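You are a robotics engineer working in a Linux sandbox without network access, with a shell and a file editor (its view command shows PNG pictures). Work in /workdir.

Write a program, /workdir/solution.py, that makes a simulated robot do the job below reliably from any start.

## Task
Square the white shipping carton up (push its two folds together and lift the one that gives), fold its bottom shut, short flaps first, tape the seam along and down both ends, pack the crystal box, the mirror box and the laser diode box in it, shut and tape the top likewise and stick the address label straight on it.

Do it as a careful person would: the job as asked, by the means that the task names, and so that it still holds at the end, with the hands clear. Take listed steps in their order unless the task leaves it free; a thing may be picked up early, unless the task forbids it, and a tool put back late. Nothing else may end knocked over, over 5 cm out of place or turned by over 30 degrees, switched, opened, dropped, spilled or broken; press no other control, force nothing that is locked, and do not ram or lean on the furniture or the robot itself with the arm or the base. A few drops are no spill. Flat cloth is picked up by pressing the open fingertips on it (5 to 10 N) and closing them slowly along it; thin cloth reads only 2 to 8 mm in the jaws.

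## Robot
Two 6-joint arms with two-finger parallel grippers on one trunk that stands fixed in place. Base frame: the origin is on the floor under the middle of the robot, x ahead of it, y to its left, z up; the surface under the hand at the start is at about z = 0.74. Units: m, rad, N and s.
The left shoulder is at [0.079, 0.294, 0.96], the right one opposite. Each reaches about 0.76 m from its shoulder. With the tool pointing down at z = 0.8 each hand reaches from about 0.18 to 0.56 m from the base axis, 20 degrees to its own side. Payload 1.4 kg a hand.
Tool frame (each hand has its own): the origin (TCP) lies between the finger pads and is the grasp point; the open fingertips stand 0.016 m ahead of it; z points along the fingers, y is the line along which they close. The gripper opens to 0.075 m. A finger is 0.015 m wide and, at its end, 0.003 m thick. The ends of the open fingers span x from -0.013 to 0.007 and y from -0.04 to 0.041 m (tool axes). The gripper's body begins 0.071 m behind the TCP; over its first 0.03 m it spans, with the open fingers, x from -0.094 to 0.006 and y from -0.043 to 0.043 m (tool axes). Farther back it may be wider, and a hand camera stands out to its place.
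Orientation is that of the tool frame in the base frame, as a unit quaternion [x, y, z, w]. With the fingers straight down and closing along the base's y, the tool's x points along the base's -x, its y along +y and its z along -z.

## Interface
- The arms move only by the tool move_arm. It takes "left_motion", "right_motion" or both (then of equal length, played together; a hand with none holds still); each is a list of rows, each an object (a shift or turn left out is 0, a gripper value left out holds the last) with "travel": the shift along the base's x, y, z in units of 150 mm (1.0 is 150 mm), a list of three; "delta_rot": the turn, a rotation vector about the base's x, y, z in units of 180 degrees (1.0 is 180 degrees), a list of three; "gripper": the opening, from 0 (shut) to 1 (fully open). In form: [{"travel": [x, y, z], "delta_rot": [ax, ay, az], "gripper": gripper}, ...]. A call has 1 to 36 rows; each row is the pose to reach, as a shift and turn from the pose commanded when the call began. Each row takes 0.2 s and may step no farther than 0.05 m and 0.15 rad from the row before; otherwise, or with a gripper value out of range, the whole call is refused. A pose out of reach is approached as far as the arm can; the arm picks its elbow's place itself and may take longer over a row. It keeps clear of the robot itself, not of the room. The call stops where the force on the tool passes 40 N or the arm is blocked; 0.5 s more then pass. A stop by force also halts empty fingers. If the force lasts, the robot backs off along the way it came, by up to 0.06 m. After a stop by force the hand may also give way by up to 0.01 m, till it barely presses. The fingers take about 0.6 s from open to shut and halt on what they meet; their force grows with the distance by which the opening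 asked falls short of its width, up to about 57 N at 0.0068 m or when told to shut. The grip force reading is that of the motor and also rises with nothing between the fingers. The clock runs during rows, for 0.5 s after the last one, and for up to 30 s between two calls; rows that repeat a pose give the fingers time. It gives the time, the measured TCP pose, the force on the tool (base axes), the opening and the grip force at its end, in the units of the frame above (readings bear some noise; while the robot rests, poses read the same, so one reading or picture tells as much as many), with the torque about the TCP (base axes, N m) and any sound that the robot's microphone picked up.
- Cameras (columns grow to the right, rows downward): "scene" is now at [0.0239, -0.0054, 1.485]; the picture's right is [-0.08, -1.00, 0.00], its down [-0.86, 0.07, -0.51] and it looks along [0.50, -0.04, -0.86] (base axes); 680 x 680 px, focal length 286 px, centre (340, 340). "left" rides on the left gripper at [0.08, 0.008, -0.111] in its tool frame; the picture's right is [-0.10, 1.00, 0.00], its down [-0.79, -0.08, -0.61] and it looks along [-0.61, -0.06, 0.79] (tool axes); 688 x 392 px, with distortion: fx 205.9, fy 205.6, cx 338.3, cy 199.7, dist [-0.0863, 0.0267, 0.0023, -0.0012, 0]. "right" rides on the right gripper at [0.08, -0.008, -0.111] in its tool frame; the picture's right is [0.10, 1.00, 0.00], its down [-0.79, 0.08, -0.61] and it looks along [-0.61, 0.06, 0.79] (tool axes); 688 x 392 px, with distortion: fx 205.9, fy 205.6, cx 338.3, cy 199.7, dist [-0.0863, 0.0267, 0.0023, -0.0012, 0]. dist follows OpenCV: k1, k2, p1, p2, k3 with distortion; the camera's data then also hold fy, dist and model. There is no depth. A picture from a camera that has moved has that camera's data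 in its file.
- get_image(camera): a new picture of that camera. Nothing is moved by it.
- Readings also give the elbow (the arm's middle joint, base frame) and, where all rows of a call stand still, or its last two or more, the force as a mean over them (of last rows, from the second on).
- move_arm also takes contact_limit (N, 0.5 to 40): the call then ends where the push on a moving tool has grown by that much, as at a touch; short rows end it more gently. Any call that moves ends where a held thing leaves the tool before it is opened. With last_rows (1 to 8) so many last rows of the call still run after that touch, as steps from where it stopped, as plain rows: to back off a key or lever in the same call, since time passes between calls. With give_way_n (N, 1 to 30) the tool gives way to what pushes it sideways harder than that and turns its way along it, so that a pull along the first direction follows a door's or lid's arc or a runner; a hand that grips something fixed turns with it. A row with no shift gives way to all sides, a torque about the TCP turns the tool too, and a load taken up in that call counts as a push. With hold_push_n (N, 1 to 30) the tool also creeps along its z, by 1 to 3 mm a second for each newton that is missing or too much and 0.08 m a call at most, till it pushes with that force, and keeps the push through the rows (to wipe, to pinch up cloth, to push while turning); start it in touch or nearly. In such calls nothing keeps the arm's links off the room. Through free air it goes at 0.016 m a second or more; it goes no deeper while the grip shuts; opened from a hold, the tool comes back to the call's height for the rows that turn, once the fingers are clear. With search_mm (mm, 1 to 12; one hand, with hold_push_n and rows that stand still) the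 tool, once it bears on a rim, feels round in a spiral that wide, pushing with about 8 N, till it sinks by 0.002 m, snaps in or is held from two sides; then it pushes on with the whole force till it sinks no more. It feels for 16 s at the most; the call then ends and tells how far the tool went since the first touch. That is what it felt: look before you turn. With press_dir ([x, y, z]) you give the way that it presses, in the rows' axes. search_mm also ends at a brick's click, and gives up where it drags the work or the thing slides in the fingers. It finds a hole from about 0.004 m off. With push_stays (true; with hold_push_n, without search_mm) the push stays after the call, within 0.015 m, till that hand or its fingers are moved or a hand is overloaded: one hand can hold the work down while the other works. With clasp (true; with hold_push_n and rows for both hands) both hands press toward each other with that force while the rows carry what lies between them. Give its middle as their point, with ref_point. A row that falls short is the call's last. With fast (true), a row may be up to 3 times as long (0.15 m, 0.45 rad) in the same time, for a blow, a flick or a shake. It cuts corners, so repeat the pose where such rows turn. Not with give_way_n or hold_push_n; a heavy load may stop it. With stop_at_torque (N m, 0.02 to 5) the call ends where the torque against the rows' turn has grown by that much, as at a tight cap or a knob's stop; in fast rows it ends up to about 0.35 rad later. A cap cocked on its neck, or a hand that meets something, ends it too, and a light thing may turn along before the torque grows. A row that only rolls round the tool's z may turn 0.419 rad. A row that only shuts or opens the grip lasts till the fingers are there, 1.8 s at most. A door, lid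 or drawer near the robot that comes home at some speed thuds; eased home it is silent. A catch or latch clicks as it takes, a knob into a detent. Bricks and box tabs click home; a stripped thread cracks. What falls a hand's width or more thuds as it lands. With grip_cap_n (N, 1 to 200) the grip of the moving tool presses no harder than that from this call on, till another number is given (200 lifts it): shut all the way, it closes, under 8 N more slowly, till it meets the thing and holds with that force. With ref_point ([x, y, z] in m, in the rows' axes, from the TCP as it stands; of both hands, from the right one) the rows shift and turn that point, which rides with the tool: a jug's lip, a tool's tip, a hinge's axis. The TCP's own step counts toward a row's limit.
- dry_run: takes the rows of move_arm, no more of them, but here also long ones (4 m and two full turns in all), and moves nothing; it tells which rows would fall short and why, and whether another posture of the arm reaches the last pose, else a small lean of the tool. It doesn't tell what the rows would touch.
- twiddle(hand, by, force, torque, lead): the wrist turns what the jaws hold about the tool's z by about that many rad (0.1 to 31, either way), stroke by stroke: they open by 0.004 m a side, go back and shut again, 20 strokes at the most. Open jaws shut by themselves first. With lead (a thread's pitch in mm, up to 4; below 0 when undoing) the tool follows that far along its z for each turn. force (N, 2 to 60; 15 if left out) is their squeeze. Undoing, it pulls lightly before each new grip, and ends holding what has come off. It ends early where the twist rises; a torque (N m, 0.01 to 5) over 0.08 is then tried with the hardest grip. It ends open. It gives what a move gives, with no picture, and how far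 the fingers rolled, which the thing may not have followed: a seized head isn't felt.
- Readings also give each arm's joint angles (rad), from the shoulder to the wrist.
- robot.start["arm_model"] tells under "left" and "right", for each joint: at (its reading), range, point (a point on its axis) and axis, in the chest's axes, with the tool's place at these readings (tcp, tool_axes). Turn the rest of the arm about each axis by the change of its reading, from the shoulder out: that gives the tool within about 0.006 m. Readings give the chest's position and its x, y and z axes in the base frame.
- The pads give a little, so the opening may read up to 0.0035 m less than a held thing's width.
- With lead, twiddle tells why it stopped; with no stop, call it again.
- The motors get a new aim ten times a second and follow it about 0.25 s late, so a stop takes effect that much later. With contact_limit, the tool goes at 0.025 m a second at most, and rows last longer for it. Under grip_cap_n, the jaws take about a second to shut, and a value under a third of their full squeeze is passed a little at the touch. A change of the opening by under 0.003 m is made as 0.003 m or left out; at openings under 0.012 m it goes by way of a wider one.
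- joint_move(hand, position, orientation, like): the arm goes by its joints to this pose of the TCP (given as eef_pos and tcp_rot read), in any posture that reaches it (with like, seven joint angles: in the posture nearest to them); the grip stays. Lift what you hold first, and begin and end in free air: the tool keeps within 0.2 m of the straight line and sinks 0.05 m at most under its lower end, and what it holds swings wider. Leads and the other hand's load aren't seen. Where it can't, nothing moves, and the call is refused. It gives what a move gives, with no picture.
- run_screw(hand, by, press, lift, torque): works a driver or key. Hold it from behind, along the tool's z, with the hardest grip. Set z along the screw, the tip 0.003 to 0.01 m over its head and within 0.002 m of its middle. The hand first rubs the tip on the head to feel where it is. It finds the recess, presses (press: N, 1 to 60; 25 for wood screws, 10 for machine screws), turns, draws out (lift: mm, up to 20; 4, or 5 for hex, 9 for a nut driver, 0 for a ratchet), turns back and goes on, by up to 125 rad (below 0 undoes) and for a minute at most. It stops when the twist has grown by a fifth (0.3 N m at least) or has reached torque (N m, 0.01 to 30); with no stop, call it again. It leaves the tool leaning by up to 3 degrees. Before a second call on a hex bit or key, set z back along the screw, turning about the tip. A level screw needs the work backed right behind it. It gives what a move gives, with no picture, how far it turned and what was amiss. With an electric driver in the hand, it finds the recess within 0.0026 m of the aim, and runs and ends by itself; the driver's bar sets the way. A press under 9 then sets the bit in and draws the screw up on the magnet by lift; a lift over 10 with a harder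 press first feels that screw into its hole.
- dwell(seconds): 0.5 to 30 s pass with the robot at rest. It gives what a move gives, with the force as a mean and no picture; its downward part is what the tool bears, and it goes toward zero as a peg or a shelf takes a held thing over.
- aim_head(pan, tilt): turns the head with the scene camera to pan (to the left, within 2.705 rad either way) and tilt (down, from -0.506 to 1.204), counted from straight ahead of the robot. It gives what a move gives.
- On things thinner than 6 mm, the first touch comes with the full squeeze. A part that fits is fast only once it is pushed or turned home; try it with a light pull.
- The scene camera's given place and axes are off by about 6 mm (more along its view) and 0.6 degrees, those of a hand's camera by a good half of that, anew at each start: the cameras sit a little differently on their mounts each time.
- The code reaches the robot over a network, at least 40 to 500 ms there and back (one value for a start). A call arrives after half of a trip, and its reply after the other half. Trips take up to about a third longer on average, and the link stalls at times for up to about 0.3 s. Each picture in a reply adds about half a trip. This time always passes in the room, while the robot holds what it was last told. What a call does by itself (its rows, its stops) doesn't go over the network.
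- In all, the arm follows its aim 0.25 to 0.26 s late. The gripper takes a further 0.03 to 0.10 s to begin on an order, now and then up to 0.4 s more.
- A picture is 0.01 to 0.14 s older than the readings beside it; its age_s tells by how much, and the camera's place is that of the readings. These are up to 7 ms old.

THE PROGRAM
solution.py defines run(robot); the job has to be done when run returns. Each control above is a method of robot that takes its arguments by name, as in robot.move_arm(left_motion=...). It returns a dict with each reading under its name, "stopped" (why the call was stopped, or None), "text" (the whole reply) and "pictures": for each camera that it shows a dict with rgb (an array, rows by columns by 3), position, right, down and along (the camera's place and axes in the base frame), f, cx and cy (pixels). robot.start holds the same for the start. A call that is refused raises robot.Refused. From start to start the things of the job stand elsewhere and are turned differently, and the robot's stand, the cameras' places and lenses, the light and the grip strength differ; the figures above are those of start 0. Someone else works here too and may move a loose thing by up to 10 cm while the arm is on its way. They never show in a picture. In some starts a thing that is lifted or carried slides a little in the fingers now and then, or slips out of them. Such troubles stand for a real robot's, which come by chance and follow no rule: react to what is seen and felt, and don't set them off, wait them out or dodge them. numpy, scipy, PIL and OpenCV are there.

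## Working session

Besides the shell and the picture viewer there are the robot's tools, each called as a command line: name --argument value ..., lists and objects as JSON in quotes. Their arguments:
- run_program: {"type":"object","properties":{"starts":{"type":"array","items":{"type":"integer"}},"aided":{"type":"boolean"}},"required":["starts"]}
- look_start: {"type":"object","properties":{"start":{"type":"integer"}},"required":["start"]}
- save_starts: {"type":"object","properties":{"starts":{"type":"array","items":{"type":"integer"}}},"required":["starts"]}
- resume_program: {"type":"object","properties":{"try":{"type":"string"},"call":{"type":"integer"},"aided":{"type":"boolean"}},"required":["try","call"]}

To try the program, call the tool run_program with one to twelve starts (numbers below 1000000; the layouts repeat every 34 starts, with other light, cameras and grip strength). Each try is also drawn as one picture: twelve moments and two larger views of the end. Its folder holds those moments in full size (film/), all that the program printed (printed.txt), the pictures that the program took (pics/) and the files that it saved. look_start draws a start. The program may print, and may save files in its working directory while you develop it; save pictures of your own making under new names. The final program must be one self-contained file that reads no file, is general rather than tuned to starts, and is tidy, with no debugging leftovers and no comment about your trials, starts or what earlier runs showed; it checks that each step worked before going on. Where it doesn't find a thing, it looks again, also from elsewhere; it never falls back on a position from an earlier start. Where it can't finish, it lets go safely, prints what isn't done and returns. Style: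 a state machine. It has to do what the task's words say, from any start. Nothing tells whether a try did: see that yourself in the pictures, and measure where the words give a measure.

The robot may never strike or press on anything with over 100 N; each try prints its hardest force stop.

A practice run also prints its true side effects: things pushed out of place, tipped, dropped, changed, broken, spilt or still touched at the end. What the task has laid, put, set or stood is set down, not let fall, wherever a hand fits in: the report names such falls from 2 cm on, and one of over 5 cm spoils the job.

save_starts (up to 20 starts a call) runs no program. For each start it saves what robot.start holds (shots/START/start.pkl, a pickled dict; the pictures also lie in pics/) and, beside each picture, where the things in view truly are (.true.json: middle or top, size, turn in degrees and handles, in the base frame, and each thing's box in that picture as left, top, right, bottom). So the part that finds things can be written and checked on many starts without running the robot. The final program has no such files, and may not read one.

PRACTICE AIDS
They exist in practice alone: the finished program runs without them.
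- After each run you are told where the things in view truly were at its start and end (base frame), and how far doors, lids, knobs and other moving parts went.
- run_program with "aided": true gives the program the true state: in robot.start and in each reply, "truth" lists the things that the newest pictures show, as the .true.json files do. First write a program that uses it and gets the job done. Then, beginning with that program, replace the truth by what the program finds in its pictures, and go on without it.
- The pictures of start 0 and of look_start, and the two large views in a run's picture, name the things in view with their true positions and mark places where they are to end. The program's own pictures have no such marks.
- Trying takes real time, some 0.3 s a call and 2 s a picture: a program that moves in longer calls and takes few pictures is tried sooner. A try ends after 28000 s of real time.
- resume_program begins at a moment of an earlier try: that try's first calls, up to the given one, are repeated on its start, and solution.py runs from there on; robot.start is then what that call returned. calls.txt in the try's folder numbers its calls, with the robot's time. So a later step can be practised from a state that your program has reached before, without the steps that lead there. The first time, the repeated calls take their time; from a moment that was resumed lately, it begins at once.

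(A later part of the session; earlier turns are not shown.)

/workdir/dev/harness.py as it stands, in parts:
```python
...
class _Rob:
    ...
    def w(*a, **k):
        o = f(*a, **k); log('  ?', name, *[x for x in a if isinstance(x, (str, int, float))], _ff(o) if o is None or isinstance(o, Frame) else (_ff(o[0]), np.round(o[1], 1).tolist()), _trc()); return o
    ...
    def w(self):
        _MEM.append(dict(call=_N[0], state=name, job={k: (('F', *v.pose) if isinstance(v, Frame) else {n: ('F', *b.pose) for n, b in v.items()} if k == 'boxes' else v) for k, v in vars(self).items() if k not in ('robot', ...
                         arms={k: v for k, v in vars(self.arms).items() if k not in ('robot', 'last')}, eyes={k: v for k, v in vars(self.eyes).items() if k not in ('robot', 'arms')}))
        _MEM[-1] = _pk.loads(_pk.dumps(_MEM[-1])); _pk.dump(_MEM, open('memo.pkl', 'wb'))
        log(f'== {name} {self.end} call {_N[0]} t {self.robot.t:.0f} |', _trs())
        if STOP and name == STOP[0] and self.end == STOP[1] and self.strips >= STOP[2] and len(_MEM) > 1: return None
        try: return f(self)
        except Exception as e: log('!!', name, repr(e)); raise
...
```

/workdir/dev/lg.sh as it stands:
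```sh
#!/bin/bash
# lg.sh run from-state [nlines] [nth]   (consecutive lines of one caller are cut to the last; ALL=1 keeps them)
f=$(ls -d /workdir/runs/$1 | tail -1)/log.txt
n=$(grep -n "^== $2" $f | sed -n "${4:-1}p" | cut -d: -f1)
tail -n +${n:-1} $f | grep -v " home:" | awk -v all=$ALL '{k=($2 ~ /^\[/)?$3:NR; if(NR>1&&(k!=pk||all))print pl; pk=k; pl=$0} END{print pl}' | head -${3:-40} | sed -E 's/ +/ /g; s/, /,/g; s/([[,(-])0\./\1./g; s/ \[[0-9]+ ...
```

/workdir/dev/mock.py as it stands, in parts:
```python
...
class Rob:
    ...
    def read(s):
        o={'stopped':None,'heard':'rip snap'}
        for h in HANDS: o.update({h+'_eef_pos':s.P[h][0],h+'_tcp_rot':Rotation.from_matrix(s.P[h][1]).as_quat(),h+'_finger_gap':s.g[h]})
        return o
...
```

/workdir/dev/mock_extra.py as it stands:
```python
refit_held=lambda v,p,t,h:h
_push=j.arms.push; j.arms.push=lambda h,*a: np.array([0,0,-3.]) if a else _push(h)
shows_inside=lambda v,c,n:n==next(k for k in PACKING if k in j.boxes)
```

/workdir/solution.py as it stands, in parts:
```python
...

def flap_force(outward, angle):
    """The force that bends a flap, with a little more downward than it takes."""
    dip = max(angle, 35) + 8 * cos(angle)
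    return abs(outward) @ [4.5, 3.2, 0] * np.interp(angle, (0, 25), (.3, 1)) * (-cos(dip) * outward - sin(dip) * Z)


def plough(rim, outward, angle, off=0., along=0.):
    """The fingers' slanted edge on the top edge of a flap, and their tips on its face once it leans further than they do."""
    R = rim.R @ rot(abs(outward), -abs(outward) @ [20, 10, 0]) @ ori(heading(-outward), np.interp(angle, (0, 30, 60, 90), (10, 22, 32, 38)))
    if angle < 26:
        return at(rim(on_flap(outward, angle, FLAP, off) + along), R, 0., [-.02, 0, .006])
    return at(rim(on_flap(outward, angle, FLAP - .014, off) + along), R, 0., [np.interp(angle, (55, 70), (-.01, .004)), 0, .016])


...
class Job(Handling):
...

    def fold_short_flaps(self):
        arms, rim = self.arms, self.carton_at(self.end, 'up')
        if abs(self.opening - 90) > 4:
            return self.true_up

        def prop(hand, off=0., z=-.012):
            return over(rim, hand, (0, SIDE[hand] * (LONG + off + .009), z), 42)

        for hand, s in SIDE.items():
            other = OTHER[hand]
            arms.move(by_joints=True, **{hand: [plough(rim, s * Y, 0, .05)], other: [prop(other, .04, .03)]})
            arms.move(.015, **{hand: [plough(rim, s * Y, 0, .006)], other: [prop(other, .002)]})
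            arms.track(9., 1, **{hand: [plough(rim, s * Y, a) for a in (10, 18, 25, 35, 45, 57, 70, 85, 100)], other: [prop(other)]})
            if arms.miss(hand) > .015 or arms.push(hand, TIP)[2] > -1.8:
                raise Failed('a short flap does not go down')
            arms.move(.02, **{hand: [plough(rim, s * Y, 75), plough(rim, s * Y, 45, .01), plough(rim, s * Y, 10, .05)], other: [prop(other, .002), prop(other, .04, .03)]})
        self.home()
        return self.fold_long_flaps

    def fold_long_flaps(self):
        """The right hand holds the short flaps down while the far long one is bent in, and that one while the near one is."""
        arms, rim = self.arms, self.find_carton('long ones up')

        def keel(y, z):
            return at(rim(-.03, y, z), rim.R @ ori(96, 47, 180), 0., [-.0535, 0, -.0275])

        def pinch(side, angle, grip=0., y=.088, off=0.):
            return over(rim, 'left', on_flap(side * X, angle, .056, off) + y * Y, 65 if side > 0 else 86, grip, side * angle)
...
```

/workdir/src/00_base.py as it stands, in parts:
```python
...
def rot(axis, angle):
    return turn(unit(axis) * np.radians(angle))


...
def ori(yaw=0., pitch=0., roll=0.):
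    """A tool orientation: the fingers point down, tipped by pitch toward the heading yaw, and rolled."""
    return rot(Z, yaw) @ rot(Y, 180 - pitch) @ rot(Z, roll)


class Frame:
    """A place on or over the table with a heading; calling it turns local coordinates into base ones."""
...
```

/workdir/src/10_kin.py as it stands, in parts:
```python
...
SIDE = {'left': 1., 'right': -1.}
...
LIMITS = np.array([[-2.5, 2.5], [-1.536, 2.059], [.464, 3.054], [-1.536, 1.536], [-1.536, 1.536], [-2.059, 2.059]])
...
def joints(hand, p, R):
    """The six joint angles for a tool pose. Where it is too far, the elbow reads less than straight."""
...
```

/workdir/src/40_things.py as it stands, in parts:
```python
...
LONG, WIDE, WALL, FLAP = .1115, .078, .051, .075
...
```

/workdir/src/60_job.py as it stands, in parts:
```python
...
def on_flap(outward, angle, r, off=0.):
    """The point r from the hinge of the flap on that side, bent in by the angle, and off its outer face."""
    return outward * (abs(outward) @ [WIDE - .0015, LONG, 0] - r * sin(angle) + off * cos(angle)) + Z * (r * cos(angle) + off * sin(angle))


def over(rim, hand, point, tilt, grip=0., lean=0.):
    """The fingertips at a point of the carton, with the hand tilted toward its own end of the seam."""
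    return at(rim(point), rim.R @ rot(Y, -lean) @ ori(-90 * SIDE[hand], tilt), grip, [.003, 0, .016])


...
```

```bash
cd /workdir; ALL=1 dev/lg.sh 091_start0 fold_short_flaps 18;  ALL=1 dev/lg.sh 091_start1 fold_short_flaps 18; ls runs/091_start0 runs/091_start0/film; grep -l "fold_short_flaps bottom" runs/*/log.txt
```

```text
== fold_short_flaps bottom call 106 t 185 | C[.328,-.076,.866] y-90 t90 w89
 ? find_carton 0.175 up True ('(.407,-.077,.0)',88.6) T(.405,-.076,.0)
 108 :1233 l e[0,2,-1] F[0,0,0] g0 r e[-2,-2,-2] F[0,0,1] g0 m10 | C[.328,-.076,.866] y-90 t90 w89
 109 :1234 l e[1,0,0] F[0,0,0] g0 r e[-1,-1,-3] F[0,0,1] g0 | C[.329,-.076,.866] y-90 t90 w89
 110 :1235 l e[0,4,2] F[0,-1,-1] g0 r e[-2,-2,-3] F[0,0,1] g0 | C[.329,-.076,.866] y-90 t90 w89
 111 :1235 l e[1,5,5] F[0,-1,-2] g0 r e[0,0,0] F[0,0,1] g0 | C[.329,-.076,.866] y-90 t90 w89 leb=9
 112 :1235 l e[1,3,4] F[1,-2,-4] g0 r e[1,-2,1] F[0,1,0] g0 | C[.33,-.08,.866] y-90 t90 w90 leb=16 rib=3
 113 :1235 l e[-2,12,-8] F[0,-3,-2] g0 r e[1,-2,1] F[0,1,0] g0 | C[.33,-.08,.866] y-90 t90 w90 leb=20 rib=3
 114 :1235 l e[-1,12,-4] F[0,-5,-2] g0 r e[2,-7,1] F[0,3,-2] g0 | C[.329,-.086,.866] y-89 t90 w90 leb=26 rib=4
 115 :1235 l e[0,4,-4] F[0,-5,-1] g0 r e[2,-6,-1] F[0,4,-2] g0 | C[.329,-.086,.866] y-89 t90 w90 leb=52 rib=4
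 116 :1235 l e[2,-13,9] F[0,-3,-2] g0 r e[1,-4,-1] F[0,4,-2] g0 | C[.329,-.083,.866] y-89 t90 w90 leb=65 rib=4
 117 :1235 l e[-3,-19,7] F[0,-1,-1] g0 r e[-3,14,2] F[0,1,0] g0 | C[.327,-.062,.866] y-90 t90 w89 leb=34
 118 :1235 l e[-1,-12,7] F[0,0,-2] g0 r e[-1,8,1] F[0,0,0] g0 | C[.327,-.046,.878] y-90 t90 rz0.891 w89 leb=54
 119 :1235 l e[-1,-4,3] F[1,0,-2] g0 r e[0,2,-1] F[0,-1,1] g0 | C[.328,-.041,.881] y-90 t90 rz0.899 w89 leb=57
 120 :1238 l e[1,-2,-3] F[0,0,1] g0 r e[-1,1,-2] F[0,-1,1] g0 m10 | C[.332,.016,.866] y-91 t90 w89 leb=26
 121 :1233 l e[2,-7,10] F[0,0,-2] g0 r e[-1,0,-2] F[0,0,1] g0 m17 | C[.332,.029,.875] y-91 t90 rz0.885 w89 leb=46
 122 :1234 l e[3,-5,11] F[0,-1,-3] g0 r e[-2,0,-2] F[0,0,1] g0 m17 | C[.334,.039,.866] y-92 t90 w88 leb=53
 123 :1235 l e[3,-5,10] F[0,-1,-3] g0 r e[0,-1,1] F[0,0,0] g0 m19 | C[.334,.039,.866] y-92 t90 w88 leb=52
== fold_short_flaps bottom call 154 t 283 | C[.33,-.084,.866] y-88 t90 w90
 ? find_carton 0.175 up True ('(.409,-.081,2.2)',89.7) T(.406,-.081,2.0)
 156 :1233 l e[-1,2,0] F[0,0,0] g0 m19 r e[-1,-1,1] F[0,0,-1] g0 m8 | C[.33,-.084,.866] y-88 t90 w90
 157 :1234 l e[2,2,1] F[0,0,0] g0 m16 r e[1,-3,-1] F[0,1,0] g0 | C[.33,-.084,.866] y-88 t90 w90
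 158 :1235 l e[2,3,3] F[0,0,-1] g0 m19 r e[1,-3,-1] F[0,0,0] g0 | C[.33,-.084,.866] y-88 t90 w90
 159 :1235 l e[2,4,5] F[0,-1,-2] g0 r e[1,-1,-1] F[0,0,1] g0 | C[.331,-.085,.866] y-88 t90 w90 leb=7
 160 :1235 l e[2,4,5] F[0,-2,-4] g0 r e[0,-1,-1] F[0,0,1] g0 | C[.331,-.085,.866] y-88 t90 w90 leb=14
 161 :1235 l e[-4,12,-9] F[0,-3,-1] g0 r e[-1,-2,0] F[0,1,0] g0 | C[.331,-.087,.866] y-88 t90 w90 leb=20
 162 :1235 l e[-3,14,-6] F[0,-4,-1] g0 r e[0,-5,0] F[0,2,0] g0 | C[.331,-.091,.866] y-88 t90 w90 leb=24 rib=3
 163 :1235 l e[-1,3,-4] F[0,-4,-1] g0 r e[1,-6,-1] F[0,3,-1] g0 | C[.332,-.093,.866] y-88 t90 w90 leb=50 rib=4
 164 :1235 l e[2,-12,9] F[0,-3,-2] g0 r e[0,-5,-1] F[0,4,-1] g0 | C[.332,-.091,.866] y-88 t90 w90 leb=63 rib=3
 165 :1235 l e[2,-19,10] a5 F[0,-1,-1] g0 r e[-1,7,2] F[0,2,-1] g0 | C[.331,-.078,.866] y-88 t90 w89 leb=67
 166 :1235 l e[0,-16,15] F[1,0,-4] g0 r e[-2,10,2] F[0,0,0] g0 | C[.328,-.063,.866] y-88 t90 w88 leb=65
 167 :1235 l e[0,-3,0] F[0,0,-3] g0 r e[-1,6,2] F[0,0,0] g0 | C[.328,-.041,.866] y-89 t90 w88 leb=72
 168 :1238 l e[-1,-2,-3] F[0,0,1] g0 r e[-3,2,2] F[0,0,-1] g0 m8 | C[.322,.021,.866] y-93 t90 w88 leb=30
 169 :1233 l e[0,-7,8] F[0,0,-2] g0 r e[-1,-1,-1] F[0,0,0] g0 m18 | C[.313,.053,.866] y-104 t90 w87 leb=45
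 170 :1234 l e[0,-5,10] F[1,0,-3] g0 r e[-3,-2,1] F[0,0,-1] g0 m19 | C[.318,.056,.866] y-105 t90 w88 leb=64
 171 :1235 l e[1,-4,9] F[1,-1,-3] g0 r e[-1,-3,2] F[0,0,-1] g0 | C[.318,.056,.866] y-105 t90 w88 leb=64
runs/091_start0:
calls.txt
film
film.png
log.txt
memo.pkl
pics
printed.txt
solution.py

runs/091_start0/film:
00_0s.png
01_11s.png
02_45s.png
03_72s.png
04_109s.png
05_161s.png
06_233s.png
07_268s.png
08_298s.png
09_325s.png
10_349s.png
11_383s.png
runs/057_start0/log.txt
runs/065_start0/log.txt
runs/066_start0/log.txt
runs/067_start0/log.txt
runs/068_start0/log.txt
runs/074_start20/log.txt
runs/075_start0/log.txt
runs/075_start20/log.txt
runs/077_start20/log.txt
runs/078_start20/log.txt
runs/079_start20/log.txt
runs/091_start0/log.txt
runs/091_start1/log.txt
runs/091_start11/log.txt
runs/091_start7/log.txt
runs/091_start9/log.txt
```

```bash
cd /workdir; python3 - <<'E'
import re
s=open('runs/079_start20/solution.py').read()
i=s.index('def fold_short_flaps'); print(s[i:s.index('def fold_long_flaps')])
for n in ('def plough','def flap_force'):
    i=s.index(n); print(s[i:s.index('\n\n\n',i)])
E
for r in 074_start20 075_start0 075_start20 077_start20 078_start20 079_start20; do echo "# $r"; dev/lg.sh $r fold_short_flaps 9 | cut -c1-150; done
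```

```text
def fold_short_flaps(self):
        arms, rim = self.arms, self.find_carton('up')
        if abs(self.opening - 90) > 4:
            return self.true_up

        def prop(hand, off=0., z=-.012):
            return over(rim, hand, (0, SIDE[hand] * (LONG + off + .009), z), 42)

        for hand, s in SIDE.items():
            other = OTHER[hand]
            arms.move(by_joints=True, **{hand: [plough(rim, s * Y, 0, .05)], other: [prop(other, .04, .03)]})
            arms.move(.015, **{hand: [plough(rim, s * Y, 0, .006)], other: [prop(other, .002)]})
            arms.track(9., 1, **{hand: [plough(rim, s * Y, a) for a in (10, 18, 25, 35, 45, 57, 70, 85, 100)], other: [prop(other)]})
            if arms.miss(hand) > .015 or arms.push(hand, TIP)[2] > -1.8:
                raise Failed('a short flap does not go down')
            arms.move(.02, **{hand: [plough(rim, s * Y, 75), plough(rim, s * Y, 45, .01), plough(rim, s * Y, 10, .05)], other: [prop(other, .002), prop(other, .04, .03)]})
        self.home()
        return self.fold_long_flaps

    
def plough(rim, outward, angle, off=0., along=0.):
    """The fingers' slanted edge on the top edge of a flap, and their tips on its face once it leans further than they do."""
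    R = rim.R @ rot(abs(outward), -abs(outward) @ [20, 10, 0]) @ ori(heading(-outward), np.interp(angle, (0, 30, 60, 90), (10, 22, 32, 38)))
    if angle < 26:
        return at(rim(on_flap(outward, angle, FLAP, off) + along), R, 0., [-.02, 0, .006])
    return at(rim(on_flap(outward, angle, FLAP - .014, off) + along), R, 0., [np.interp(angle, (55, 70), (-.01, .004)), 0, .016])
def flap_force(outward, angle):
    """The force that bends a flap, with a little more downward than it takes."""
    dip = max(angle, 35) + 8 * cos(angle)
    return abs(outward) @ [4.5, 3.2, 0] * np.interp(angle, (0, 25), (.3, 1)) * (-cos(dip) * outward - sin(dip) * Z)
# 074_start20
== fold_short_flaps bottom call 90 t 177 | C[.342,-.052,.866] y-91 t90 w68
 ? find_carton 0.175 up (.421,-.052,-1.2) T(.418,-.053,-1.0)
 92 :1077 l e[-2,2,1] F[0,0,0] g0 r e[-1,-2,1] F[0,0,0] g0 | C[.342,-.052,.866] y-91 t90 w68
 93 :1078 l e[0,0,0] F[0,0,0] g0 m19 r e[-2,-2,1] F[0,0,0] g0 | C[.341,-.036,.866] y-91 t90 w70
 94 :1071 l e[2,13,-1] F[0,-2,-5] g0 r e[19,-2,38] a6 F[4,5,-16] g0 | C[.387,-.012,.865] y-62 t88 w15 bab=-6 leb=17 rib=7 frb=-19 frt=-15
!! fold_short_flaps Failed('a flap does not go down')
 95 :1222 l e[2,-1,1] F[0,-2,-5] g20 | C[.386,-.011,.865] y-62 t87 w11 bab=-6 leb=17 rib=7 frb=-19 frt=-16
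 96 :1223 l e[0,2,-3] F[0,0,1] g20 | C[.385,-.011,.865] y-62 t88 w12 bab=-6 leb=6 rib=7 frb=-20 frt=-14
 98 :1222 r e[-1,5,-3] F[3,4,-13] g18 | C[.419,.002,.866] y-78 t90 w25 bab=-7 leb=6 rib=9 frb=-37 frt=-8
# 075_start0
== fold_short_flaps bottom call 112 t 195 | C[.324,-.03,.866] y-86 t90 w90 bab=4
 ? find_carton 0.175 up ('(.403,-.026,3.8)',88.0) T(.400,-.025,4.0)
 114 :1121 l e[-2,1,0] F[0,0,0] g0 r e[-2,-1,-1] F[0,0,0] g0 m17 | C[.324,-.03,.866] y-86 t90 w90 bab=4
 115 :1122 l e[0,0,2] F[0,0,-1] g0 r e[1,-2,-1] F[0,0,0] g0 m17 | C[.324,-.03,.866] y-86 t90 w90 bab=4
 116 :1115 l e[43,53,50] a17 F[8,-14,-23] g0 r e[57,-70,58] a22 F[7,15,-24] g0 | C[.377,-.051,.866] y-86 t91 w101 bab=4 rib=3 bat=19
!! fold_short_flaps Failed('a flap does not go down')
 117 :812 r e[5,-5,4] F[0,1,-1] g0 | C[.372,-.098,.866] y-81 t90 w98 bab=3 rib=32 bat=19
 118 :814 r e[7,-7,5] F[0,1,-1] g12 | C[.372,-.098,.866] y-81 t90 w98 bab=3 rib=33 frb=-3 bat=19
 119 :816 r e[-2,-1,-2] F[0,0,0] g12 | C[.371,-.098,.866] y-80 t90 w91 bab=3 rib=17 bat=7
# 075_start20
== fold_short_flaps bottom call 106 t 220 | C[.345,-.049,.866] y-88 t90 w90 bab=3
 ? find_carton 0.175 up ('(.423,-.048,2.5)',88.4) T(.421,-.046,2.0)
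 108 :1121 l e[-1,1,0] F[0,0,0] g0 r e[-1,-1,0] F[0,0,0] g0 | C[.345,-.049,.866] y-88 t90 w90 bab=3
 109 :1122 l e[0,0,0] F[0,0,0] g0 r e[-1,-1,-1] F[0,0,0] g0 | C[.345,-.049,.866] y-88 t90 w90 bab=3
 110 :1115 l e[-12,18,-17] a6 F[0,-1,-1] g0 r e[-9,-15,-14] a5 F[0,1,-1] g0 | C[.354,-.126,.866] y-84 t90 w90 rib=49 bat=6 frt=-4
 111 :1124 l e[-1,-1,-1] F[0,0,0] g0 r e[-1,2,-2] F[0,0,1] g0 m19 | C[.353,-.127,.866] y-84 t90 w90 rib=49 bat=6 frt=-4
== fold_long_flaps bottom call 112 t 241 | C[.353,-.127,.866] y-84 t90 w90 rib=49 bat=6 frt=-4
 ? find_carton 0.175 up ('(.424,-.115,6.6)',87.6) T(.429,-.119,6.0)
 114 :1148 l e[-1,2,1] F[0,0,0] g0 r e[-2,-1,0] F[0,0,0] g0 m8 | C[.353,-.127,.866] y-84 t90 w90 rib=49 bat=6 frt=-4
# 077_start20
== fold_short_flaps bottom call 97 t 202 | C[.332,-.084,.866] y-77 t90 w80
 ? find_carton 0.175 up ('(.410,-.079,13.5)',79.3) T(.407,-.067,13.0)
 99 :1137 l e[-2,2,1] F[0,0,0] g0 r e[-1,-2,1] F[0,0,0] g0 m16 | C[.332,-.084,.866] y-77 t90 w80
 100 :1138 l e[0,0,1] F[0,0,-1] g0 r e[0,0,-1] F[0,0,1] g0 m18 | C[.332,-.084,.866] y-77 t90 w80
 101 :1131 l e[3,13,1] F[0,-2,-6] g0 r e[15,-6,32] a5 F[3,5,-15] g0 | C[.367,-.06,.865] y-52 t89 w24 bab=-7 leb=20 rib=8 frb=-20 frt=-14
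!! fold_short_flaps Failed('a flap does not go down')
 102 :812 r e[-2,-2,3] F[1,1,-2] g0 | C[.363,-.063,.866] y-52 t90 w25 bab=-6 leb=21 rib=8 frb=-20 frt=-8
 103 :814 r e[-7,-2,2] F[1,1,-2] g10 | C[.367,-.059,.866] y-53 t90 w21 bab=-6 leb=21 rib=7 frb=-32 frt=-5
 104 :816 r e[-3,-3,-4] F[0,0,1] g11 m8 | C[.386,-.163,.913] y-44 t100 w52 leb=11 rib=4 frb=-29
# 078_start20
== fold_short_flaps bottom call 90 t 185 | 
 ? find_carton 0.175 up ('(.413,-.082,.3)',90.1) T(.412,-.083,.0)
 92 :1141 l e[-2,2,1] F[0,0,-1] g0 r e[-1,-2,0] F[0,0,0] g0 | C[.335,-.083,.866] y-90 t90 w91
 93 :1142 l e[-1,0,1] F[0,0,0] g0 m19 r e[-2,-1,0] F[0,0,0] g0 | C[.335,-.083,.866] y-90 t90 w91
 94 :1143 l e[-2,3,-4] F[0,-3,-1] g0 r e[-3,-4,-3] F[0,3,-1] g0 | C[.337,-.083,.866] y-90 t90 w91 leb=19 rib=20
 95 :1129 l e[-10,14,-13] a5 F[0,-1,-2] g0 r e[-11,-10,-13] a5 F[0,0,0] g0 | C[.339,-.142,.866] y-87 t90 w91 leb=13 rib=36
!! fold_short_flaps Failed('a short flap is not under the fingers')
 96 :812 r e[0,0,0] F[0,0,0] g0 | C[.339,-.142,.866] y-87 t90 w91 leb=13 rib=36
 97 :814 r e[0,1,0] F[0,0,0] g12 | C[.339,-.142,.866] y-87 t90 w91 leb=13 rib=36
# 079_start20
== fold_short_flaps bottom call 90 t 185 | 
 ? find_carton 0.175 up ('(.413,-.082,.3)',90.2) T(.412,-.083,.0)
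 92 :1143 l e[0,1,2] F[0,0,-1] g0 r e[-2,-1,0] F[0,0,0] g0 m13 | C[.335,-.083,.866] y-90 t90 w91
 93 :1144 l e[-1,0,1] F[0,0,-1] g0 m19 r e[1,0,1] F[0,0,0] g0 | C[.335,-.083,.866] y-90 t90 w91
 103 :1145 l e[-1,-8,2] F[0,0,-3] g0 r e[-1,7,2] F[0,1,0] g0 | C[.335,-.075,.866] y-89 t90 w88 leb=96
 104 :1148 l e[-1,-1,-3] F[0,0,1] g0 r e[-1,2,0] F[0,-1,0] g0 m13 | C[.335,-.074,.866] y-89 t90 w88 leb=49
 105 :1143 l e[-1,0,-1] F[0,0,0] g0 r e[0,0,0] F[0,0,0] g0 | C[.335,-.074,.866] y-89 t90 w88 leb=49
 106 :1144 l e[0,0,3] F[0,-1,-1] g0 r e[-3,-1,0] F[0,0,0] g0 | C[.335,-.075,.866] y-89 t90 w88 leb=49
 116 :1145 l e[1,-6,1] F[0,-3,-6] g0 r e[0,5,1] F[0,0,-4] g0 | C[.337,-.083,.866] y-88 t90 w87 leb=49 rib=96
```

```bash
cd /workdir; ALL=1 dev/lg.sh 090_start20 fold_short_flaps 32
```

```text
== fold_short_flaps top call 377 t 789 | 
 ? find_carton 0.103 up False ('(.401,-.072,-.3)',90.0) T(.246,-.071,180.0)
 379 :1091 l e[1,0,2] F[0,-1,-1] g50 r e[1,-2,1] F[0,1,-1] g50 m19 | C[.323,-.071,.792] y90 t90 w90 bab=90 leb=90 rib=90 frb=90
 380 :1092 l e[-2,1,0] F[1,-1,-1] g50 r e[2,0,2] F[0,1,-1] g50 | C[.323,-.071,.792] y90 t90 w90 bab=90 leb=90 rib=90 frb=90
 381 :1093 l e[2,-2,6] F[1,-6,-2] g50 r e[-2,6,4] F[0,5,-1] g50 m13 | C[.347,-.135,.792] y90 t90 w90 bab=90 leb=90 rib=90 frb=90
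 382 :1094 l e[0,-1,-1] F[0,1,1] g50 r e[-1,2,-3] F[0,-1,1] g50 m2 | C[.347,-.136,.792] y90 t90 w90 bab=90 leb=90 rib=90 frb=90
 ? find_carton 0.103 up False ('(.424,-.133,-.2)',90.0) T(.270,-.136,180.0)
 385 :1233 l e[-1,2,1] F[0,0,0] g0 r e[0,0,1] F[0,0,-1] g0 m12 | C[.347,-.136,.792] y90 t90 w90 bab=90 leb=90 rib=90 frb=90
 386 :1234 l e[0,1,1] F[0,0,0] g0 r e[1,-2,2] F[0,1,-1] g0 | C[.347,-.136,.792] y90 t90 w90 bab=90 leb=90 rib=90 frb=90
 387 :1235 l e[2,2,1] F[0,0,0] g0 r e[1,-3,1] F[0,1,-1] g0 | C[.347,-.136,.792] y90 t90 w90 bab=90 leb=90 rib=90 frb=90
 388 :1235 l e[0,2,4] F[0,-1,-1] g0 r e[0,-2,1] F[0,1,-1] g0 | C[.347,-.136,.792] y90 t90 w90 bab=90 leb=90 rib=90 frb=90 rit=7
 389 :1235 l e[0,3,5] F[1,-1,-3] g0 r e[1,-2,0] F[0,2,-2] g0 | C[.347,-.136,.792] y90 t90 w90 bab=90 leb=90 rib=90 frb=90 rit=13
 390 :1235 l e[-2,11,-9] F[0,-2,-1] g0 r e[1,-2,0] F[0,2,-2] g0 | C[.347,-.136,.792] y90 t90 w90 bab=90 leb=90 rib=90 frb=90 let=3 rit=19
 391 :1235 l e[1,18,-6] F[0,-4,-1] g0 r e[1,-2,0] F[0,2,-2] g0 | C[.347,-.136,.792] y90 t90 w90 bab=90 leb=90 rib=90 frb=90 let=3 rit=21
 392 :1235 l e[1,7,-4] F[-1,-5,-1] g0 r e[1,-1,0] F[0,2,-2] g0 | C[.347,-.136,.792] y90 t90 w90 bab=90 leb=90 rib=90 frb=90 let=3 rit=47
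 393 :1235 l e[0,-13,12] F[0,-4,-3] g0 r e[1,-2,0] F[0,3,-3] g0 | C[.346,-.136,.792] y90 t90 w90 bab=90 leb=90 rib=90 frb=90 let=3 rit=60
 394 :1235 l e[1,-18,13] F[0,-3,-3] g0 r e[1,-1,0] F[0,3,-3] g0 | C[.346,-.136,.792] y90 t90 w90 bab=90 leb=90 rib=90 frb=90 let=3 rit=73
 395 :1235 l e[3,-18,15] F[1,-1,-4] g0 r e[1,-1,0] F[0,3,-3] g0 | C[.346,-.136,.792] y90 t90 w90 bab=90 leb=90 rib=90 frb=90 let=3 rit=83
 396 :1235 l e[1,-10,4] F[0,0,-4] g0 r e[-1,7,0] F[0,2,-2] g0 | C[.345,-.127,.792] y90 t90 w90 bab=90 leb=90 rib=90 frb=90 rit=92
 397 :1238 l e[-1,-1,-3] F[0,0,1] g0 r e[-1,2,-3] F[0,-1,2] g0 m12 | C[.345,-.127,.792] y90 t90 w90 bab=90 leb=90 rib=90 frb=90 rit=46
 398 :1233 l e[-1,0,-2] F[0,0,1] g0 r e[0,-1,-1] F[0,0,1] g0 | C[.345,-.127,.792] y90 t90 w90 bab=90 leb=90 rib=90 frb=90 rit=46
 399 :1234 l e[-1,1,2] F[0,-1,-1] g0 r e[-2,0,-1] F[0,0,0] g0 | C[.345,-.127,.792] y90 t90 w90 bab=90 leb=90 rib=90 frb=90 rit=46
 400 :1235 l e[0,2,2] F[0,-1,-1] g0 r e[0,-1,1] F[0,0,-1] g0 | C[.345,-.127,.792] y90 t90 w90 bab=90 leb=90 rib=90 frb=90 rit=46
 401 :1235 l e[-1,1,1] F[0,-1,-2] g0 r e[0,-4,4] F[1,1,-2] g0 | C[.345,-.127,.792] y90 t90 w90 bab=90 leb=90 rib=90 frb=90 let=6 rit=46
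 402 :1235 l e[-1,1,1] F[1,-2,-2] g0 r e[3,-3,4] F[1,1,-4] g0 | C[.345,-.127,.792] y90 t90 w90 bab=90 leb=90 rib=90 frb=90 let=14 rit=46
 403 :1235 l e[-1,1,1] F[1,-2,-3] g0 r e[1,-10,-3] F[0,3,-3] g0 | C[.345,-.127,.792] y90 t90 w90 bab=90 leb=90 rib=90 frb=90 let=18 rit=46
 404 :1235 l e[-1,1,1] F[1,-2,-3] g0 r e[1,-7,-2] F[0,4,-3] g0 | C[.345,-.127,.792] y90 t90 w90 bab=90 leb=90 rib=90 frb=90 let=31 rit=46
 405 :1235 l e[0,1,1] F[1,-3,-4] g0 r e[1,-1,0] F[0,4,-2] g0 | C[.345,-.127,.792] y90 t90 w90 bab=90 leb=90 rib=90 frb=90 let=49 rit=46
 406 :1235 l e[0,1,1] F[1,-3,-4] g0 r e[1,3,3] F[0,4,-3] g0 | C[.345,-.127,.792] y90 t90 w90 bab=90 leb=90 rib=90 frb=90 let=63 rit=46
 407 :1235 l e[0,1,1] F[1,-3,-5] g0 r e[0,10,4] F[0,3,-4] g0 | C[.345,-.127,.792] y90 t90 w90 bab=90 leb=90 rib=90 frb=90 let=78 rit=46
 408 :1235 l e[0,0,1] F[1,-3,-5] g0 r e[1,10,5] F[0,1,-4] g0 | C[.345,-.127,.792] y90 t90 w90 bab=90 leb=90 rib=90 frb=90 let=92 rit=46
 409 :1235 l e[1,-1,1] F[1,-3,-5] g0 r e[1,8,4] F[0,0,-4] g0 | C[.346,-.127,.792] y89 t90 w90 bab=90 leb=90 rib=90 frb=90 let=93 rit=46
```

```bash
cd /workdir; grep -l "== true_up" runs/*/log.txt; for r in $(grep -l "== true_up" runs/*/log.txt | cut -d/ -f2); do echo "# $r"; dev/lg.sh $r true_up 10; done; for r in 076_start20 077_start20 078_start20; do grep "^==" runs/$r/log.txt | tail -5; done; cat dev/mock.py | head -50
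```

```text
runs/075_start0/log.txt
runs/075_start20/log.txt
runs/077_start20/log.txt
# 075_start0
== true_up bottom call 103 t 174 | C[.342,-.025,.866] y-91 t90 w68
 ? find_carton 0.175 up ('(.414,-.055,-.3)',67.1) T(.418,-.026,-1.0)
 105 :1105 r e[-1,0,-1] F[0,0,0] g40 m-5 | C[.342,-.025,.866] y-91 t90 w68
 106 :1106 r e[0,1,-3] F[0,0,1] g40 m16 | C[.342,-.025,.866] y-91 t90 w68
 107 :1107 r e[-2,1,-1] F[0,0,0] g3 m16 | C[.353,-.031,.866] y-90 t89 w70 bab=18 rib=-4
 108 :1108 r e[-2,-7,4] F[0,1,-1] g3 m-7 | C[.346,-.031,.866] y-89 t88 w93 bab=19
 109 :1109 r e[0,-5,3] F[0,0,-1] g40 m-7 | C[.324,-.03,.866] y-86 t90 w90 bab=4
 110 :1110 r e[-2,-1,-5] a10 F[0,0,1] g40 m-26 | C[.324,-.03,.866] y-86 t90 w90 bab=4
== true_up bottom call 111 t 195 | C[.324,-.03,.866] y-86 t90 w90 bab=4
 ? find_carton 0.175 up ('(.403,-.026,3.8)',88.0) T(.400,-.025,4.0)
# 075_start20
== true_up bottom call 89 t 176 | C[.351,-.044,.866] y-92 t90 w70
 ? find_carton 0.175 up ('(.428,-.055,-2.4)',83.8) T(.427,-.047,-2.0)
 91 :1105 r e[-3,0,1] a5 F[0,0,-1] g40 m-11 | C[.351,-.044,.866] y-92 t90 w70
 92 :1106 r e[-1,1,-5] F[0,0,1] g40 m14 | C[.351,-.044,.866] y-92 t90 w70
 93 :1107 r e[-3,1,1] F[1,0,-1] g3 m14 | C[.369,-.049,.866] y-92 t89 w72 bab=17 rib=-3
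 94 :1108 r e[-2,-2,4] F[1,0,-1] g3 m6 | C[.367,-.049,.866] y-93 t88 w78 bab=16
 95 :1109 r e[0,-1,0] F[0,0,0] g40 m6 | C[.35,-.051,.866] y-89 t90 w77
 96 :1110 r e[-2,-2,-4] a7 F[0,0,1] g40 m-18 | C[.35,-.051,.866] y-89 t90 w77
== true_up bottom call 97 t 197 | C[.35,-.051,.866] y-89 t90 w77
 ? find_carton 0.175 up ('(.425,-.069,.8)',75.6) T(.426,-.050,1.0)
# 077_start20
== true_up bottom call 90 t 185 | C[.335,-.083,.866] y-90 t90 w91
 ? find_carton 0.175 up ('(.413,-.082,.4)',90.4) T(.412,-.083,.0)
== spread_flaps bottom call 91 t 185 | C[.335,-.083,.866] y-90 t90 w91
 ? find_carton 0.175 up ('(.413,-.082,.4)',90.4) T(.412,-.083,.0)
 93 :1123 l e[-1,3,1] F[0,-1,-1] g0 r e[0,-2,0] F[0,0,0] g0 m19 | C[.335,-.083,.866] y-90 t90 w91
 94 :1124 l e[1,1,4] F[0,-1,-1] g0 r e[1,-1,-4] F[0,0,1] g0 | C[.335,-.083,.866] y-90 t90 w91
 95 :1125 l e[10,1,4] F[-4,-1,-1] g0 r e[-4,5,3] F[4,-1,0] g0 | C[.333,-.08,.866] y-78 t90 w80 bab=-16 frb=-12
 96 :1126 l e[0,1,-5] F[0,1,1] g0 r e[0,0,3] F[0,0,-1] g0 m18 | C[.332,-.084,.866] y-77 t90 w80
== fold_short_flaps bottom call 97 t 202 | C[.332,-.084,.866] y-77 t90 w80
 ? find_carton 0.175 up ('(.410,-.079,13.5)',79.3) T(.407,-.067,13.0)
== true_up bottom call 90 t 185 | C[0.335, -0.083, 0.866] y-90 t90 w91
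== spread_flaps bottom call 91 t 185 | C[0.335, -0.083, 0.866] y-90 t90 w91
== fold_short_flaps bottom call 97 t 202 | C[0.332, -0.084, 0.866] y-77 t90 w80
== fold_short_flaps bottom call 109 t 236 | C[0.287, -0.356, 0.867] y-109 t89 w80 leb=9 frb=-13
== fold_short_flaps bottom call 126 t 260 | C[0.379, -0.307, 0.866] y-133 t88 w76 leb=9 frb=-13
== fold_short_flaps bottom call 90 t 185 | 
== fold_short_flaps bottom call 103 t 217 | C[0.339, -0.15, 0.866] y-86 t90 w90 leb=8 rib=36
== fold_short_flaps bottom call 116 t 249 | C[0.341, -0.216, 0.866] y-81 t90 w89 leb=8 rib=37
"""kinematic check of states: mock.py state[,state..] [end] [dx dy dyaw]"""
import glob,sys
exec(''.join(open(f).read() for f in sorted(glob.glob('/workdir/src/[0-9]*.py'))))
def hand_points(g):
    P=[]
    for z in np.linspace(.016,-.071,9):
        t=np.interp(-z,[-.016,.02,.055,.071],[.003,.0095,.027,.027]); f=np.interp(-z,[-.016,.02,.071],[-.01,-.042,-.094])
        P+=[[x,s*(g/2+y),z] for x in np.linspace(f,.006,5) for s in (1,-1) for y in (0,t)]
    P+=[[x,y,z] for x in np.linspace(-.094,.006,6) for y in np.linspace(-.043,.043,5) for z in (-.071,-.1)]
    P+=[[-.044+.043*cos(a),.043*sin(a),z] for a in range(0,360,30) for z in np.arange(-.2,-.1,.02)]
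    P+=[[x,y,z] for x in np.linspace(0,.095,6) for y in (-.02,.02) for z in (-.1,-.13)]
    return np.array(P)
def arm_points(h,p,R,g):
    q=joints(h,p,R); A=turn(q[0]*Z); fore=q[1]+q[2]-ELBOW_SET; el=shoulder(h)+A@[.02+UPPER_ARM*np.sin(q[1]),0,UPPER_ARM*np.cos(q[1])]; w=el+A@[FOREARM*np.sin(fore),0,FOREARM*np.cos(fore)]; c=p-R@WRIST_TO_TCP
    B=[a+t*(b-a)+.035*d for a,b in ((el,w),(w,c)) for t in np.linspace(0,1,6) for d in np.r_[np.eye(3),-np.eye(3)]]
    if h=='right' and g==0 and HELD[0]: B=np.r_[B,p+(j.held[0]+GP@j.held[1].T)@R.T]
    return np.r_[p+hand_points(g)@R.T,B]
HELD=[0]; GP=np.r_[disc(.13,.029,.0525,(.005,.053)),disc(.2345,-.0325,.0125,(.005,.053)),block((-.058,.07),.011,(.013,.041))]
log=lambda *a:None
_tg,_lg=Job.take_gun,Job.let_go
def tg(s,*a): HELD[0]=0; o=_tg(s,*a); HELD[0]=1; return o
def lg(s,*a): HELD[0]=0; _lg(s,*a)
Job.take_gun,Job.let_go=tg,lg
def dist(P,f,c):
    L=f.local(P); d=np.maximum(c.min(0)-L,L-c.max(0)); return np.where(d.max(1)>0,np.linalg.norm(np.maximum(d,0),axis=1),d.max(1))
class Rob:
    Refused=KeyError
    def __init__(s):
        s.P={h:HOME[h] for h in HANDS}; s.g={h:OPEN for h in HANDS}; s.start=s.read(); s.rows=[]
    def read(s):
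        o={'stopped':None,'heard':'rip snap'}
        for h in HANDS: o.update({h+'_eef_pos':s.P[h][0],h+'_tcp_rot':Rotation.from_matrix(s.P[h][1]).as_quat(),h+'_finger_gap':s.g[h]})
        return o
    def dwell(s,**k): return s.read()
    def move_arm(s,**k):
        P0=dict(s.P)
        for i in range(max(len(k.get(h+'_motion',[])) for h in HANDS)):
            for h in HANDS:
                if h+'_motion' in k:
                    r=k[h+'_motion'][i]; s.P[h]=(P0[h][0]+.15*np.array(r['travel']),turn(np.pi*np.array(r['delta_rot']))@P0[h][1]); s.g[h]=r.get('gripper',s.g[h]/OPEN)*OPEN
            s.rows.append((dict(s.P),dict(s.g)))
        return s.read()
A=sys.argv; R_=Rob(); j=Job(R_); j.end=A[2] if len(A)>2 else 'bottom'; d=[float(v) for v in A[3:6]] or [0,0,0]
here=Frame(j.spot.p[0]+d[0],j.spot.p[1]+d[1],d[2]); j.carton=here; j.label=Frame(.45,.225,1); j.gun=j.gun_home=Frame(.4,-.46,-110)
j.boxes={n:Frame(.3+.1*i,.3,0) for i,n in enumerate(BOXES)}
import os
if os.environ.get('SET'): exec(os.environ['SET'])
if not os.environ.get('LEAD'): sag_=sag; pushing=lambda h,w,*a:w
SOL={}; OUT=[]; JN={}
def tube(): SOL['c']=(here,lying_parts(j.end=='top')[0].corners); return here,88.
```

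```bash
cd /workdir; sed -n 50,200p dev/mock.py; cat dev/mock_extra.py; cat > /tmp/t.py <<'E'
import glob
exec(''.join(open(f).read() for f in sorted(glob.glob('/workdir/src/[0-9]*.py'))))
def m(h,*w):
    q=joints(h,*w[:2]); d=np.minimum(q-LIMITS[:,0],LIMITS[:,1]-q); return f'{np.degrees(d.min()):.0f}j{d.argmin()}'
for name,rim in (('bottom',Frame(.415,-.09,0,.915)),('top',Frame(.43,-.14,0,.843))):
  for h,s in SIDE.items():
    print(name,h,'prop',[ (t,m(h,*over(rim,h,(0,s*LONG,-.012),t))) for t in (55,62,70)])
    for a,ts in ((0,(60,70,75)),(20,(55,62)),(45,(30,40)),(70,(15,22,30)),(97,(10,18,25,32))):
        print('  ',a,[(t,l,m(h,*over(rim,h,on_flap(s*Y,a,.056),t,0,l))) for t in ts for l in (0,12)])
rim=Frame(.415,-.09,0,.915)
for h,s in SIDE.items():
  for z in (.058,.11):
    print(h,z,[(r,l,m(h,rim(-s*WIDE-.012,s*.035,z),ori(0,12 if z<.1 else 20,r)@rot(Y,l))) for r in (-90,90) for l in (-30,-20,20,30)])
E
python3 /tmp/t.py
```

```text
def tube(): SOL['c']=(here,lying_parts(j.end=='top')[0].corners); return here,88.
def carton(flaps,**k):
    here=j.carton; SOL['c']=(here,block(WIDE,LONG,(0,RIM[j.end]+{'up':FLAP,'long ones up':FLAP,'loose':.05,'shut':.004}[flaps]))); return here.raised(RIM[j.end])
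j.holds=lambda h:j.way_back[h] is not None; j.arms.miss=lambda *a:0; j.find_tube=tube; j.find_carton=carton; j.check_hold=lambda *a:None
j.search=lambda what,*a:{'flat carton':Frame(*here(0,-FLAT_SHIFT)[:2],here.yaw),'tape gun':j.gun,'address label':j.label}.get(what) or j.boxes[what]
j.eyes.look=lambda *a:None; refine=lambda v,p,f,*a:f
for f in glob.glob('/workdir/dev/mock_extra.py'): exec(open(f).read())
_mv=Arms.move
def mv(s,*a,**k):
    R_.rows=[]; _mv(s,*a,**k); f=sys._getframe(1)
    while not isinstance(f.f_locals.get('self'),Handling): f=f.f_back
    w=f'{f.f_code.co_name}:{f.f_lineno}'; o={}
    for h in HANDS:
        if h in k:
            pts=[arm_points(h,*P[h],g[h]) for P,g in R_.rows]; m=[s.margin(h,[P[h]]) for P,g in R_.rows[::2]]+[s.margin(h,[s.goal[h]])]
            c=[dist(x,*SOL['c']).min() for x in pts] if SOL else [1]
            Q=np.array([s.angles(h,*P[h]) for P,g in R_.rows]+[s.angles(h,*s.goal[h])]); D=np.r_[(Q-LIMITS[:,0]).min(0),(LIMITS[:,1]-Q).min(0)]; JN[w,h]=min(JN.get((w,h),(9,'')),(D.min(),['sw','li','el','pi','ya','ro'][D.argmin()%6]+'-+'[D.argmin()//6]))
            o[h]=[np.degrees(min(m)),1e3*min(c),1e3*c[-1],1e3*min(x[:,2].min() for x in pts)-740,1e3*min(dist(x,j.label,FEEDER_SHAPE).min() for x in pts)]
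    P,g=R_.rows[-1]; a,b=(arm_points(h,*P[h],g[h])[::2] for h in HANDS); hh=np.linalg.norm(a[:,None]-b,axis=2).min()*1e3
    if OUT and OUT[-1][0]==w:
        for h in o: OUT[-1][1][h]=np.minimum(OUT[-1][1].get(h,o[h]),o[h])
        OUT[-1][2]=min(hh,OUT[-1][2])
    else: OUT.append([w,o,hh])
Arms.move=mv
for st in A[1].split(','): getattr(j,st)()
print('margin, carton(min,end), table, feeder')
import os
for w,o,hh in OUT:
  if os.environ.get('ALL') or hh<40 or any(v[0]<12 or min(v[3:])<15 for v in o.values()): print(w,*[h[0]+str([int(min(x,99)) for x in v]).replace(' ','')+(JN[w,h][1] if v[0]<12 else '') for h,v in o.items()],f'hh{hh:.0f}' if hh<40 else '')
refit_held=lambda v,p,t,h:h
_push=j.arms.push; j.arms.push=lambda h,*a: np.array([0,0,-3.]) if a else _push(h)
shows_inside=lambda v,c,n:n==next(k for k in PACKING if k in j.boxes)
bottom left prop [(55, '39j4'), (62, '33j4'), (70, '25j4')]
   0 [(60, 0, '35j4'), (60, 12, '39j4'), (70, 0, '25j4'), (70, 12, '29j4'), (75, 0, '21j4'), (75, 12, '24j4')]
   20 [(55, 0, '41j4'), (55, 12, '46j4'), (62, 0, '34j4'), (62, 12, '39j4')]
   45 [(30, 0, '24j3'), (30, 12, '41j3'), (40, 0, '37j3'), (40, 12, '52j3')]
   70 [(15, 0, '5j3'), (15, 12, '27j3'), (22, 0, '17j3'), (22, 12, '36j3'), (30, 0, '29j3'), (30, 12, '45j3')]
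   97 [(10, 0, '-0j2'), (10, 12, '25j3'), (18, 0, '18j3'), (18, 12, '36j3'), (25, 0, '28j3'), (25, 12, '45j3'), (32, 0, '37j3'), (32, 12, '53j3')]
bottom right prop [(55, '21j5'), (62, '14j5'), (70, '3j5')]
   0 [(60, 0, '9j3'), (60, 12, '15j5'), (70, 0, '-0j3'), (70, 12, '-0j5'), (75, 0, '-8j3'), (75, 12, '-13j5')]
   20 [(55, 0, '16j3'), (55, 12, '27j5'), (62, 0, '14j3'), (62, 12, '20j5')]
   45 [(30, 0, '20j3'), (30, 12, '36j3'), (40, 0, '23j3'), (40, 12, '39j3')]
   70 [(15, 0, '19j3'), (15, 12, '36j3'), (22, 0, '22j3'), (22, 12, '39j3'), (30, 0, '26j3'), (30, 12, '42j3')]
   97 [(10, 0, '22j3'), (10, 12, '39j3'), (18, 0, '26j3'), (18, 12, '43j3'), (25, 0, '29j3'), (25, 12, '46j3'), (32, 0, '32j3'), (32, 12, '47j5')]
top left prop [(55, '42j4'), (62, '36j4'), (70, '30j4')]
   0 [(60, 0, '38j4'), (60, 12, '43j4'), (70, 0, '30j4'), (70, 12, '34j4'), (75, 0, '26j4'), (75, 12, '30j4')]
   20 [(55, 0, '44j4'), (55, 12, '50j4'), (62, 0, '38j4'), (62, 12, '43j4')]
   45 [(30, 0, '34j2'), (30, 12, '52j2'), (40, 0, '49j2'), (40, 12, '64j2')]
   70 [(15, 0, '-5j2'), (15, 12, '27j2'), (22, 0, '16j2'), (22, 12, '40j2'), (30, 0, '33j2'), (30, 12, '52j2')]
   97 [(10, 0, '-11j2'), (10, 12, '19j2'), (18, 0, '9j2'), (18, 12, '36j2'), (25, 0, '27j2'), (25, 12, '47j2'), (32, 0, '40j2'), (32, 12, '57j2')]
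top right prop [(55, '9j5'), (62, '1j5'), (70, '-12j5')]
   0 [(60, 0, '3j5'), (60, 12, '-0j5'), (70, 0, '-12j5'), (70, 12, '-19j5'), (75, 0, '-22j5'), (75, 12, '-31j5')]
   20 [(55, 0, '14j5'), (55, 12, '12j5'), (62, 0, '6j5'), (62, 12, '3j5')]
   45 [(30, 0, '30j3'), (30, 12, '35j5'), (40, 0, '29j5'), (40, 12, '29j5')]
   70 [(15, 0, '33j3'), (15, 12, '45j5'), (22, 0, '34j3'), (22, 12, '41j5'), (30, 0, '35j3'), (30, 12, '38j5')]
   97 [(10, 0, '36j3'), (10, 12, '47j5'), (18, 0, '39j3'), (18, 12, '44j5'), (25, 0, '40j5'), (25, 12, '41j5'), (32, 0, '37j5'), (32, 12, '37j5')]
left 0.058 [(-90, -30, '-40j5'), (-90, -20, '-34j5'), (-90, 20, '-18j5'), (-90, 30, '-17j5'), (90, -30, '46j3'), (90, -20, '33j3'), (90, 20, '-24j2'), (90, 30, '-37j2')]
left 0.11 [(-90, -30, '-45j5'), (-90, -20, '-39j5'), (-90, 20, '-18j5'), (-90, 30, '-15j5'), (90, -30, '42j3'), (90, -20, '29j3'), (90, 20, '-30j2'), (90, 30, '-43j2')]
right 0.058 [(-90, -30, '32j3'), (-90, -20, '27j3'), (-90, 20, '-9j3'), (-90, 30, '-15j3'), (90, -30, '-9j3'), (90, -20, '-0j5'), (90, 20, '17j5'), (90, 30, '19j5')]
right 0.11 [(-90, -30, '33j3'), (-90, -20, '27j3'), (-90, 20, '-10j3'), (-90, 30, '-15j3'), (90, -30, '-11j3'), (90, -20, '-1j5'), (90, 20, '17j5'), (90, 30, '19j5')]
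```

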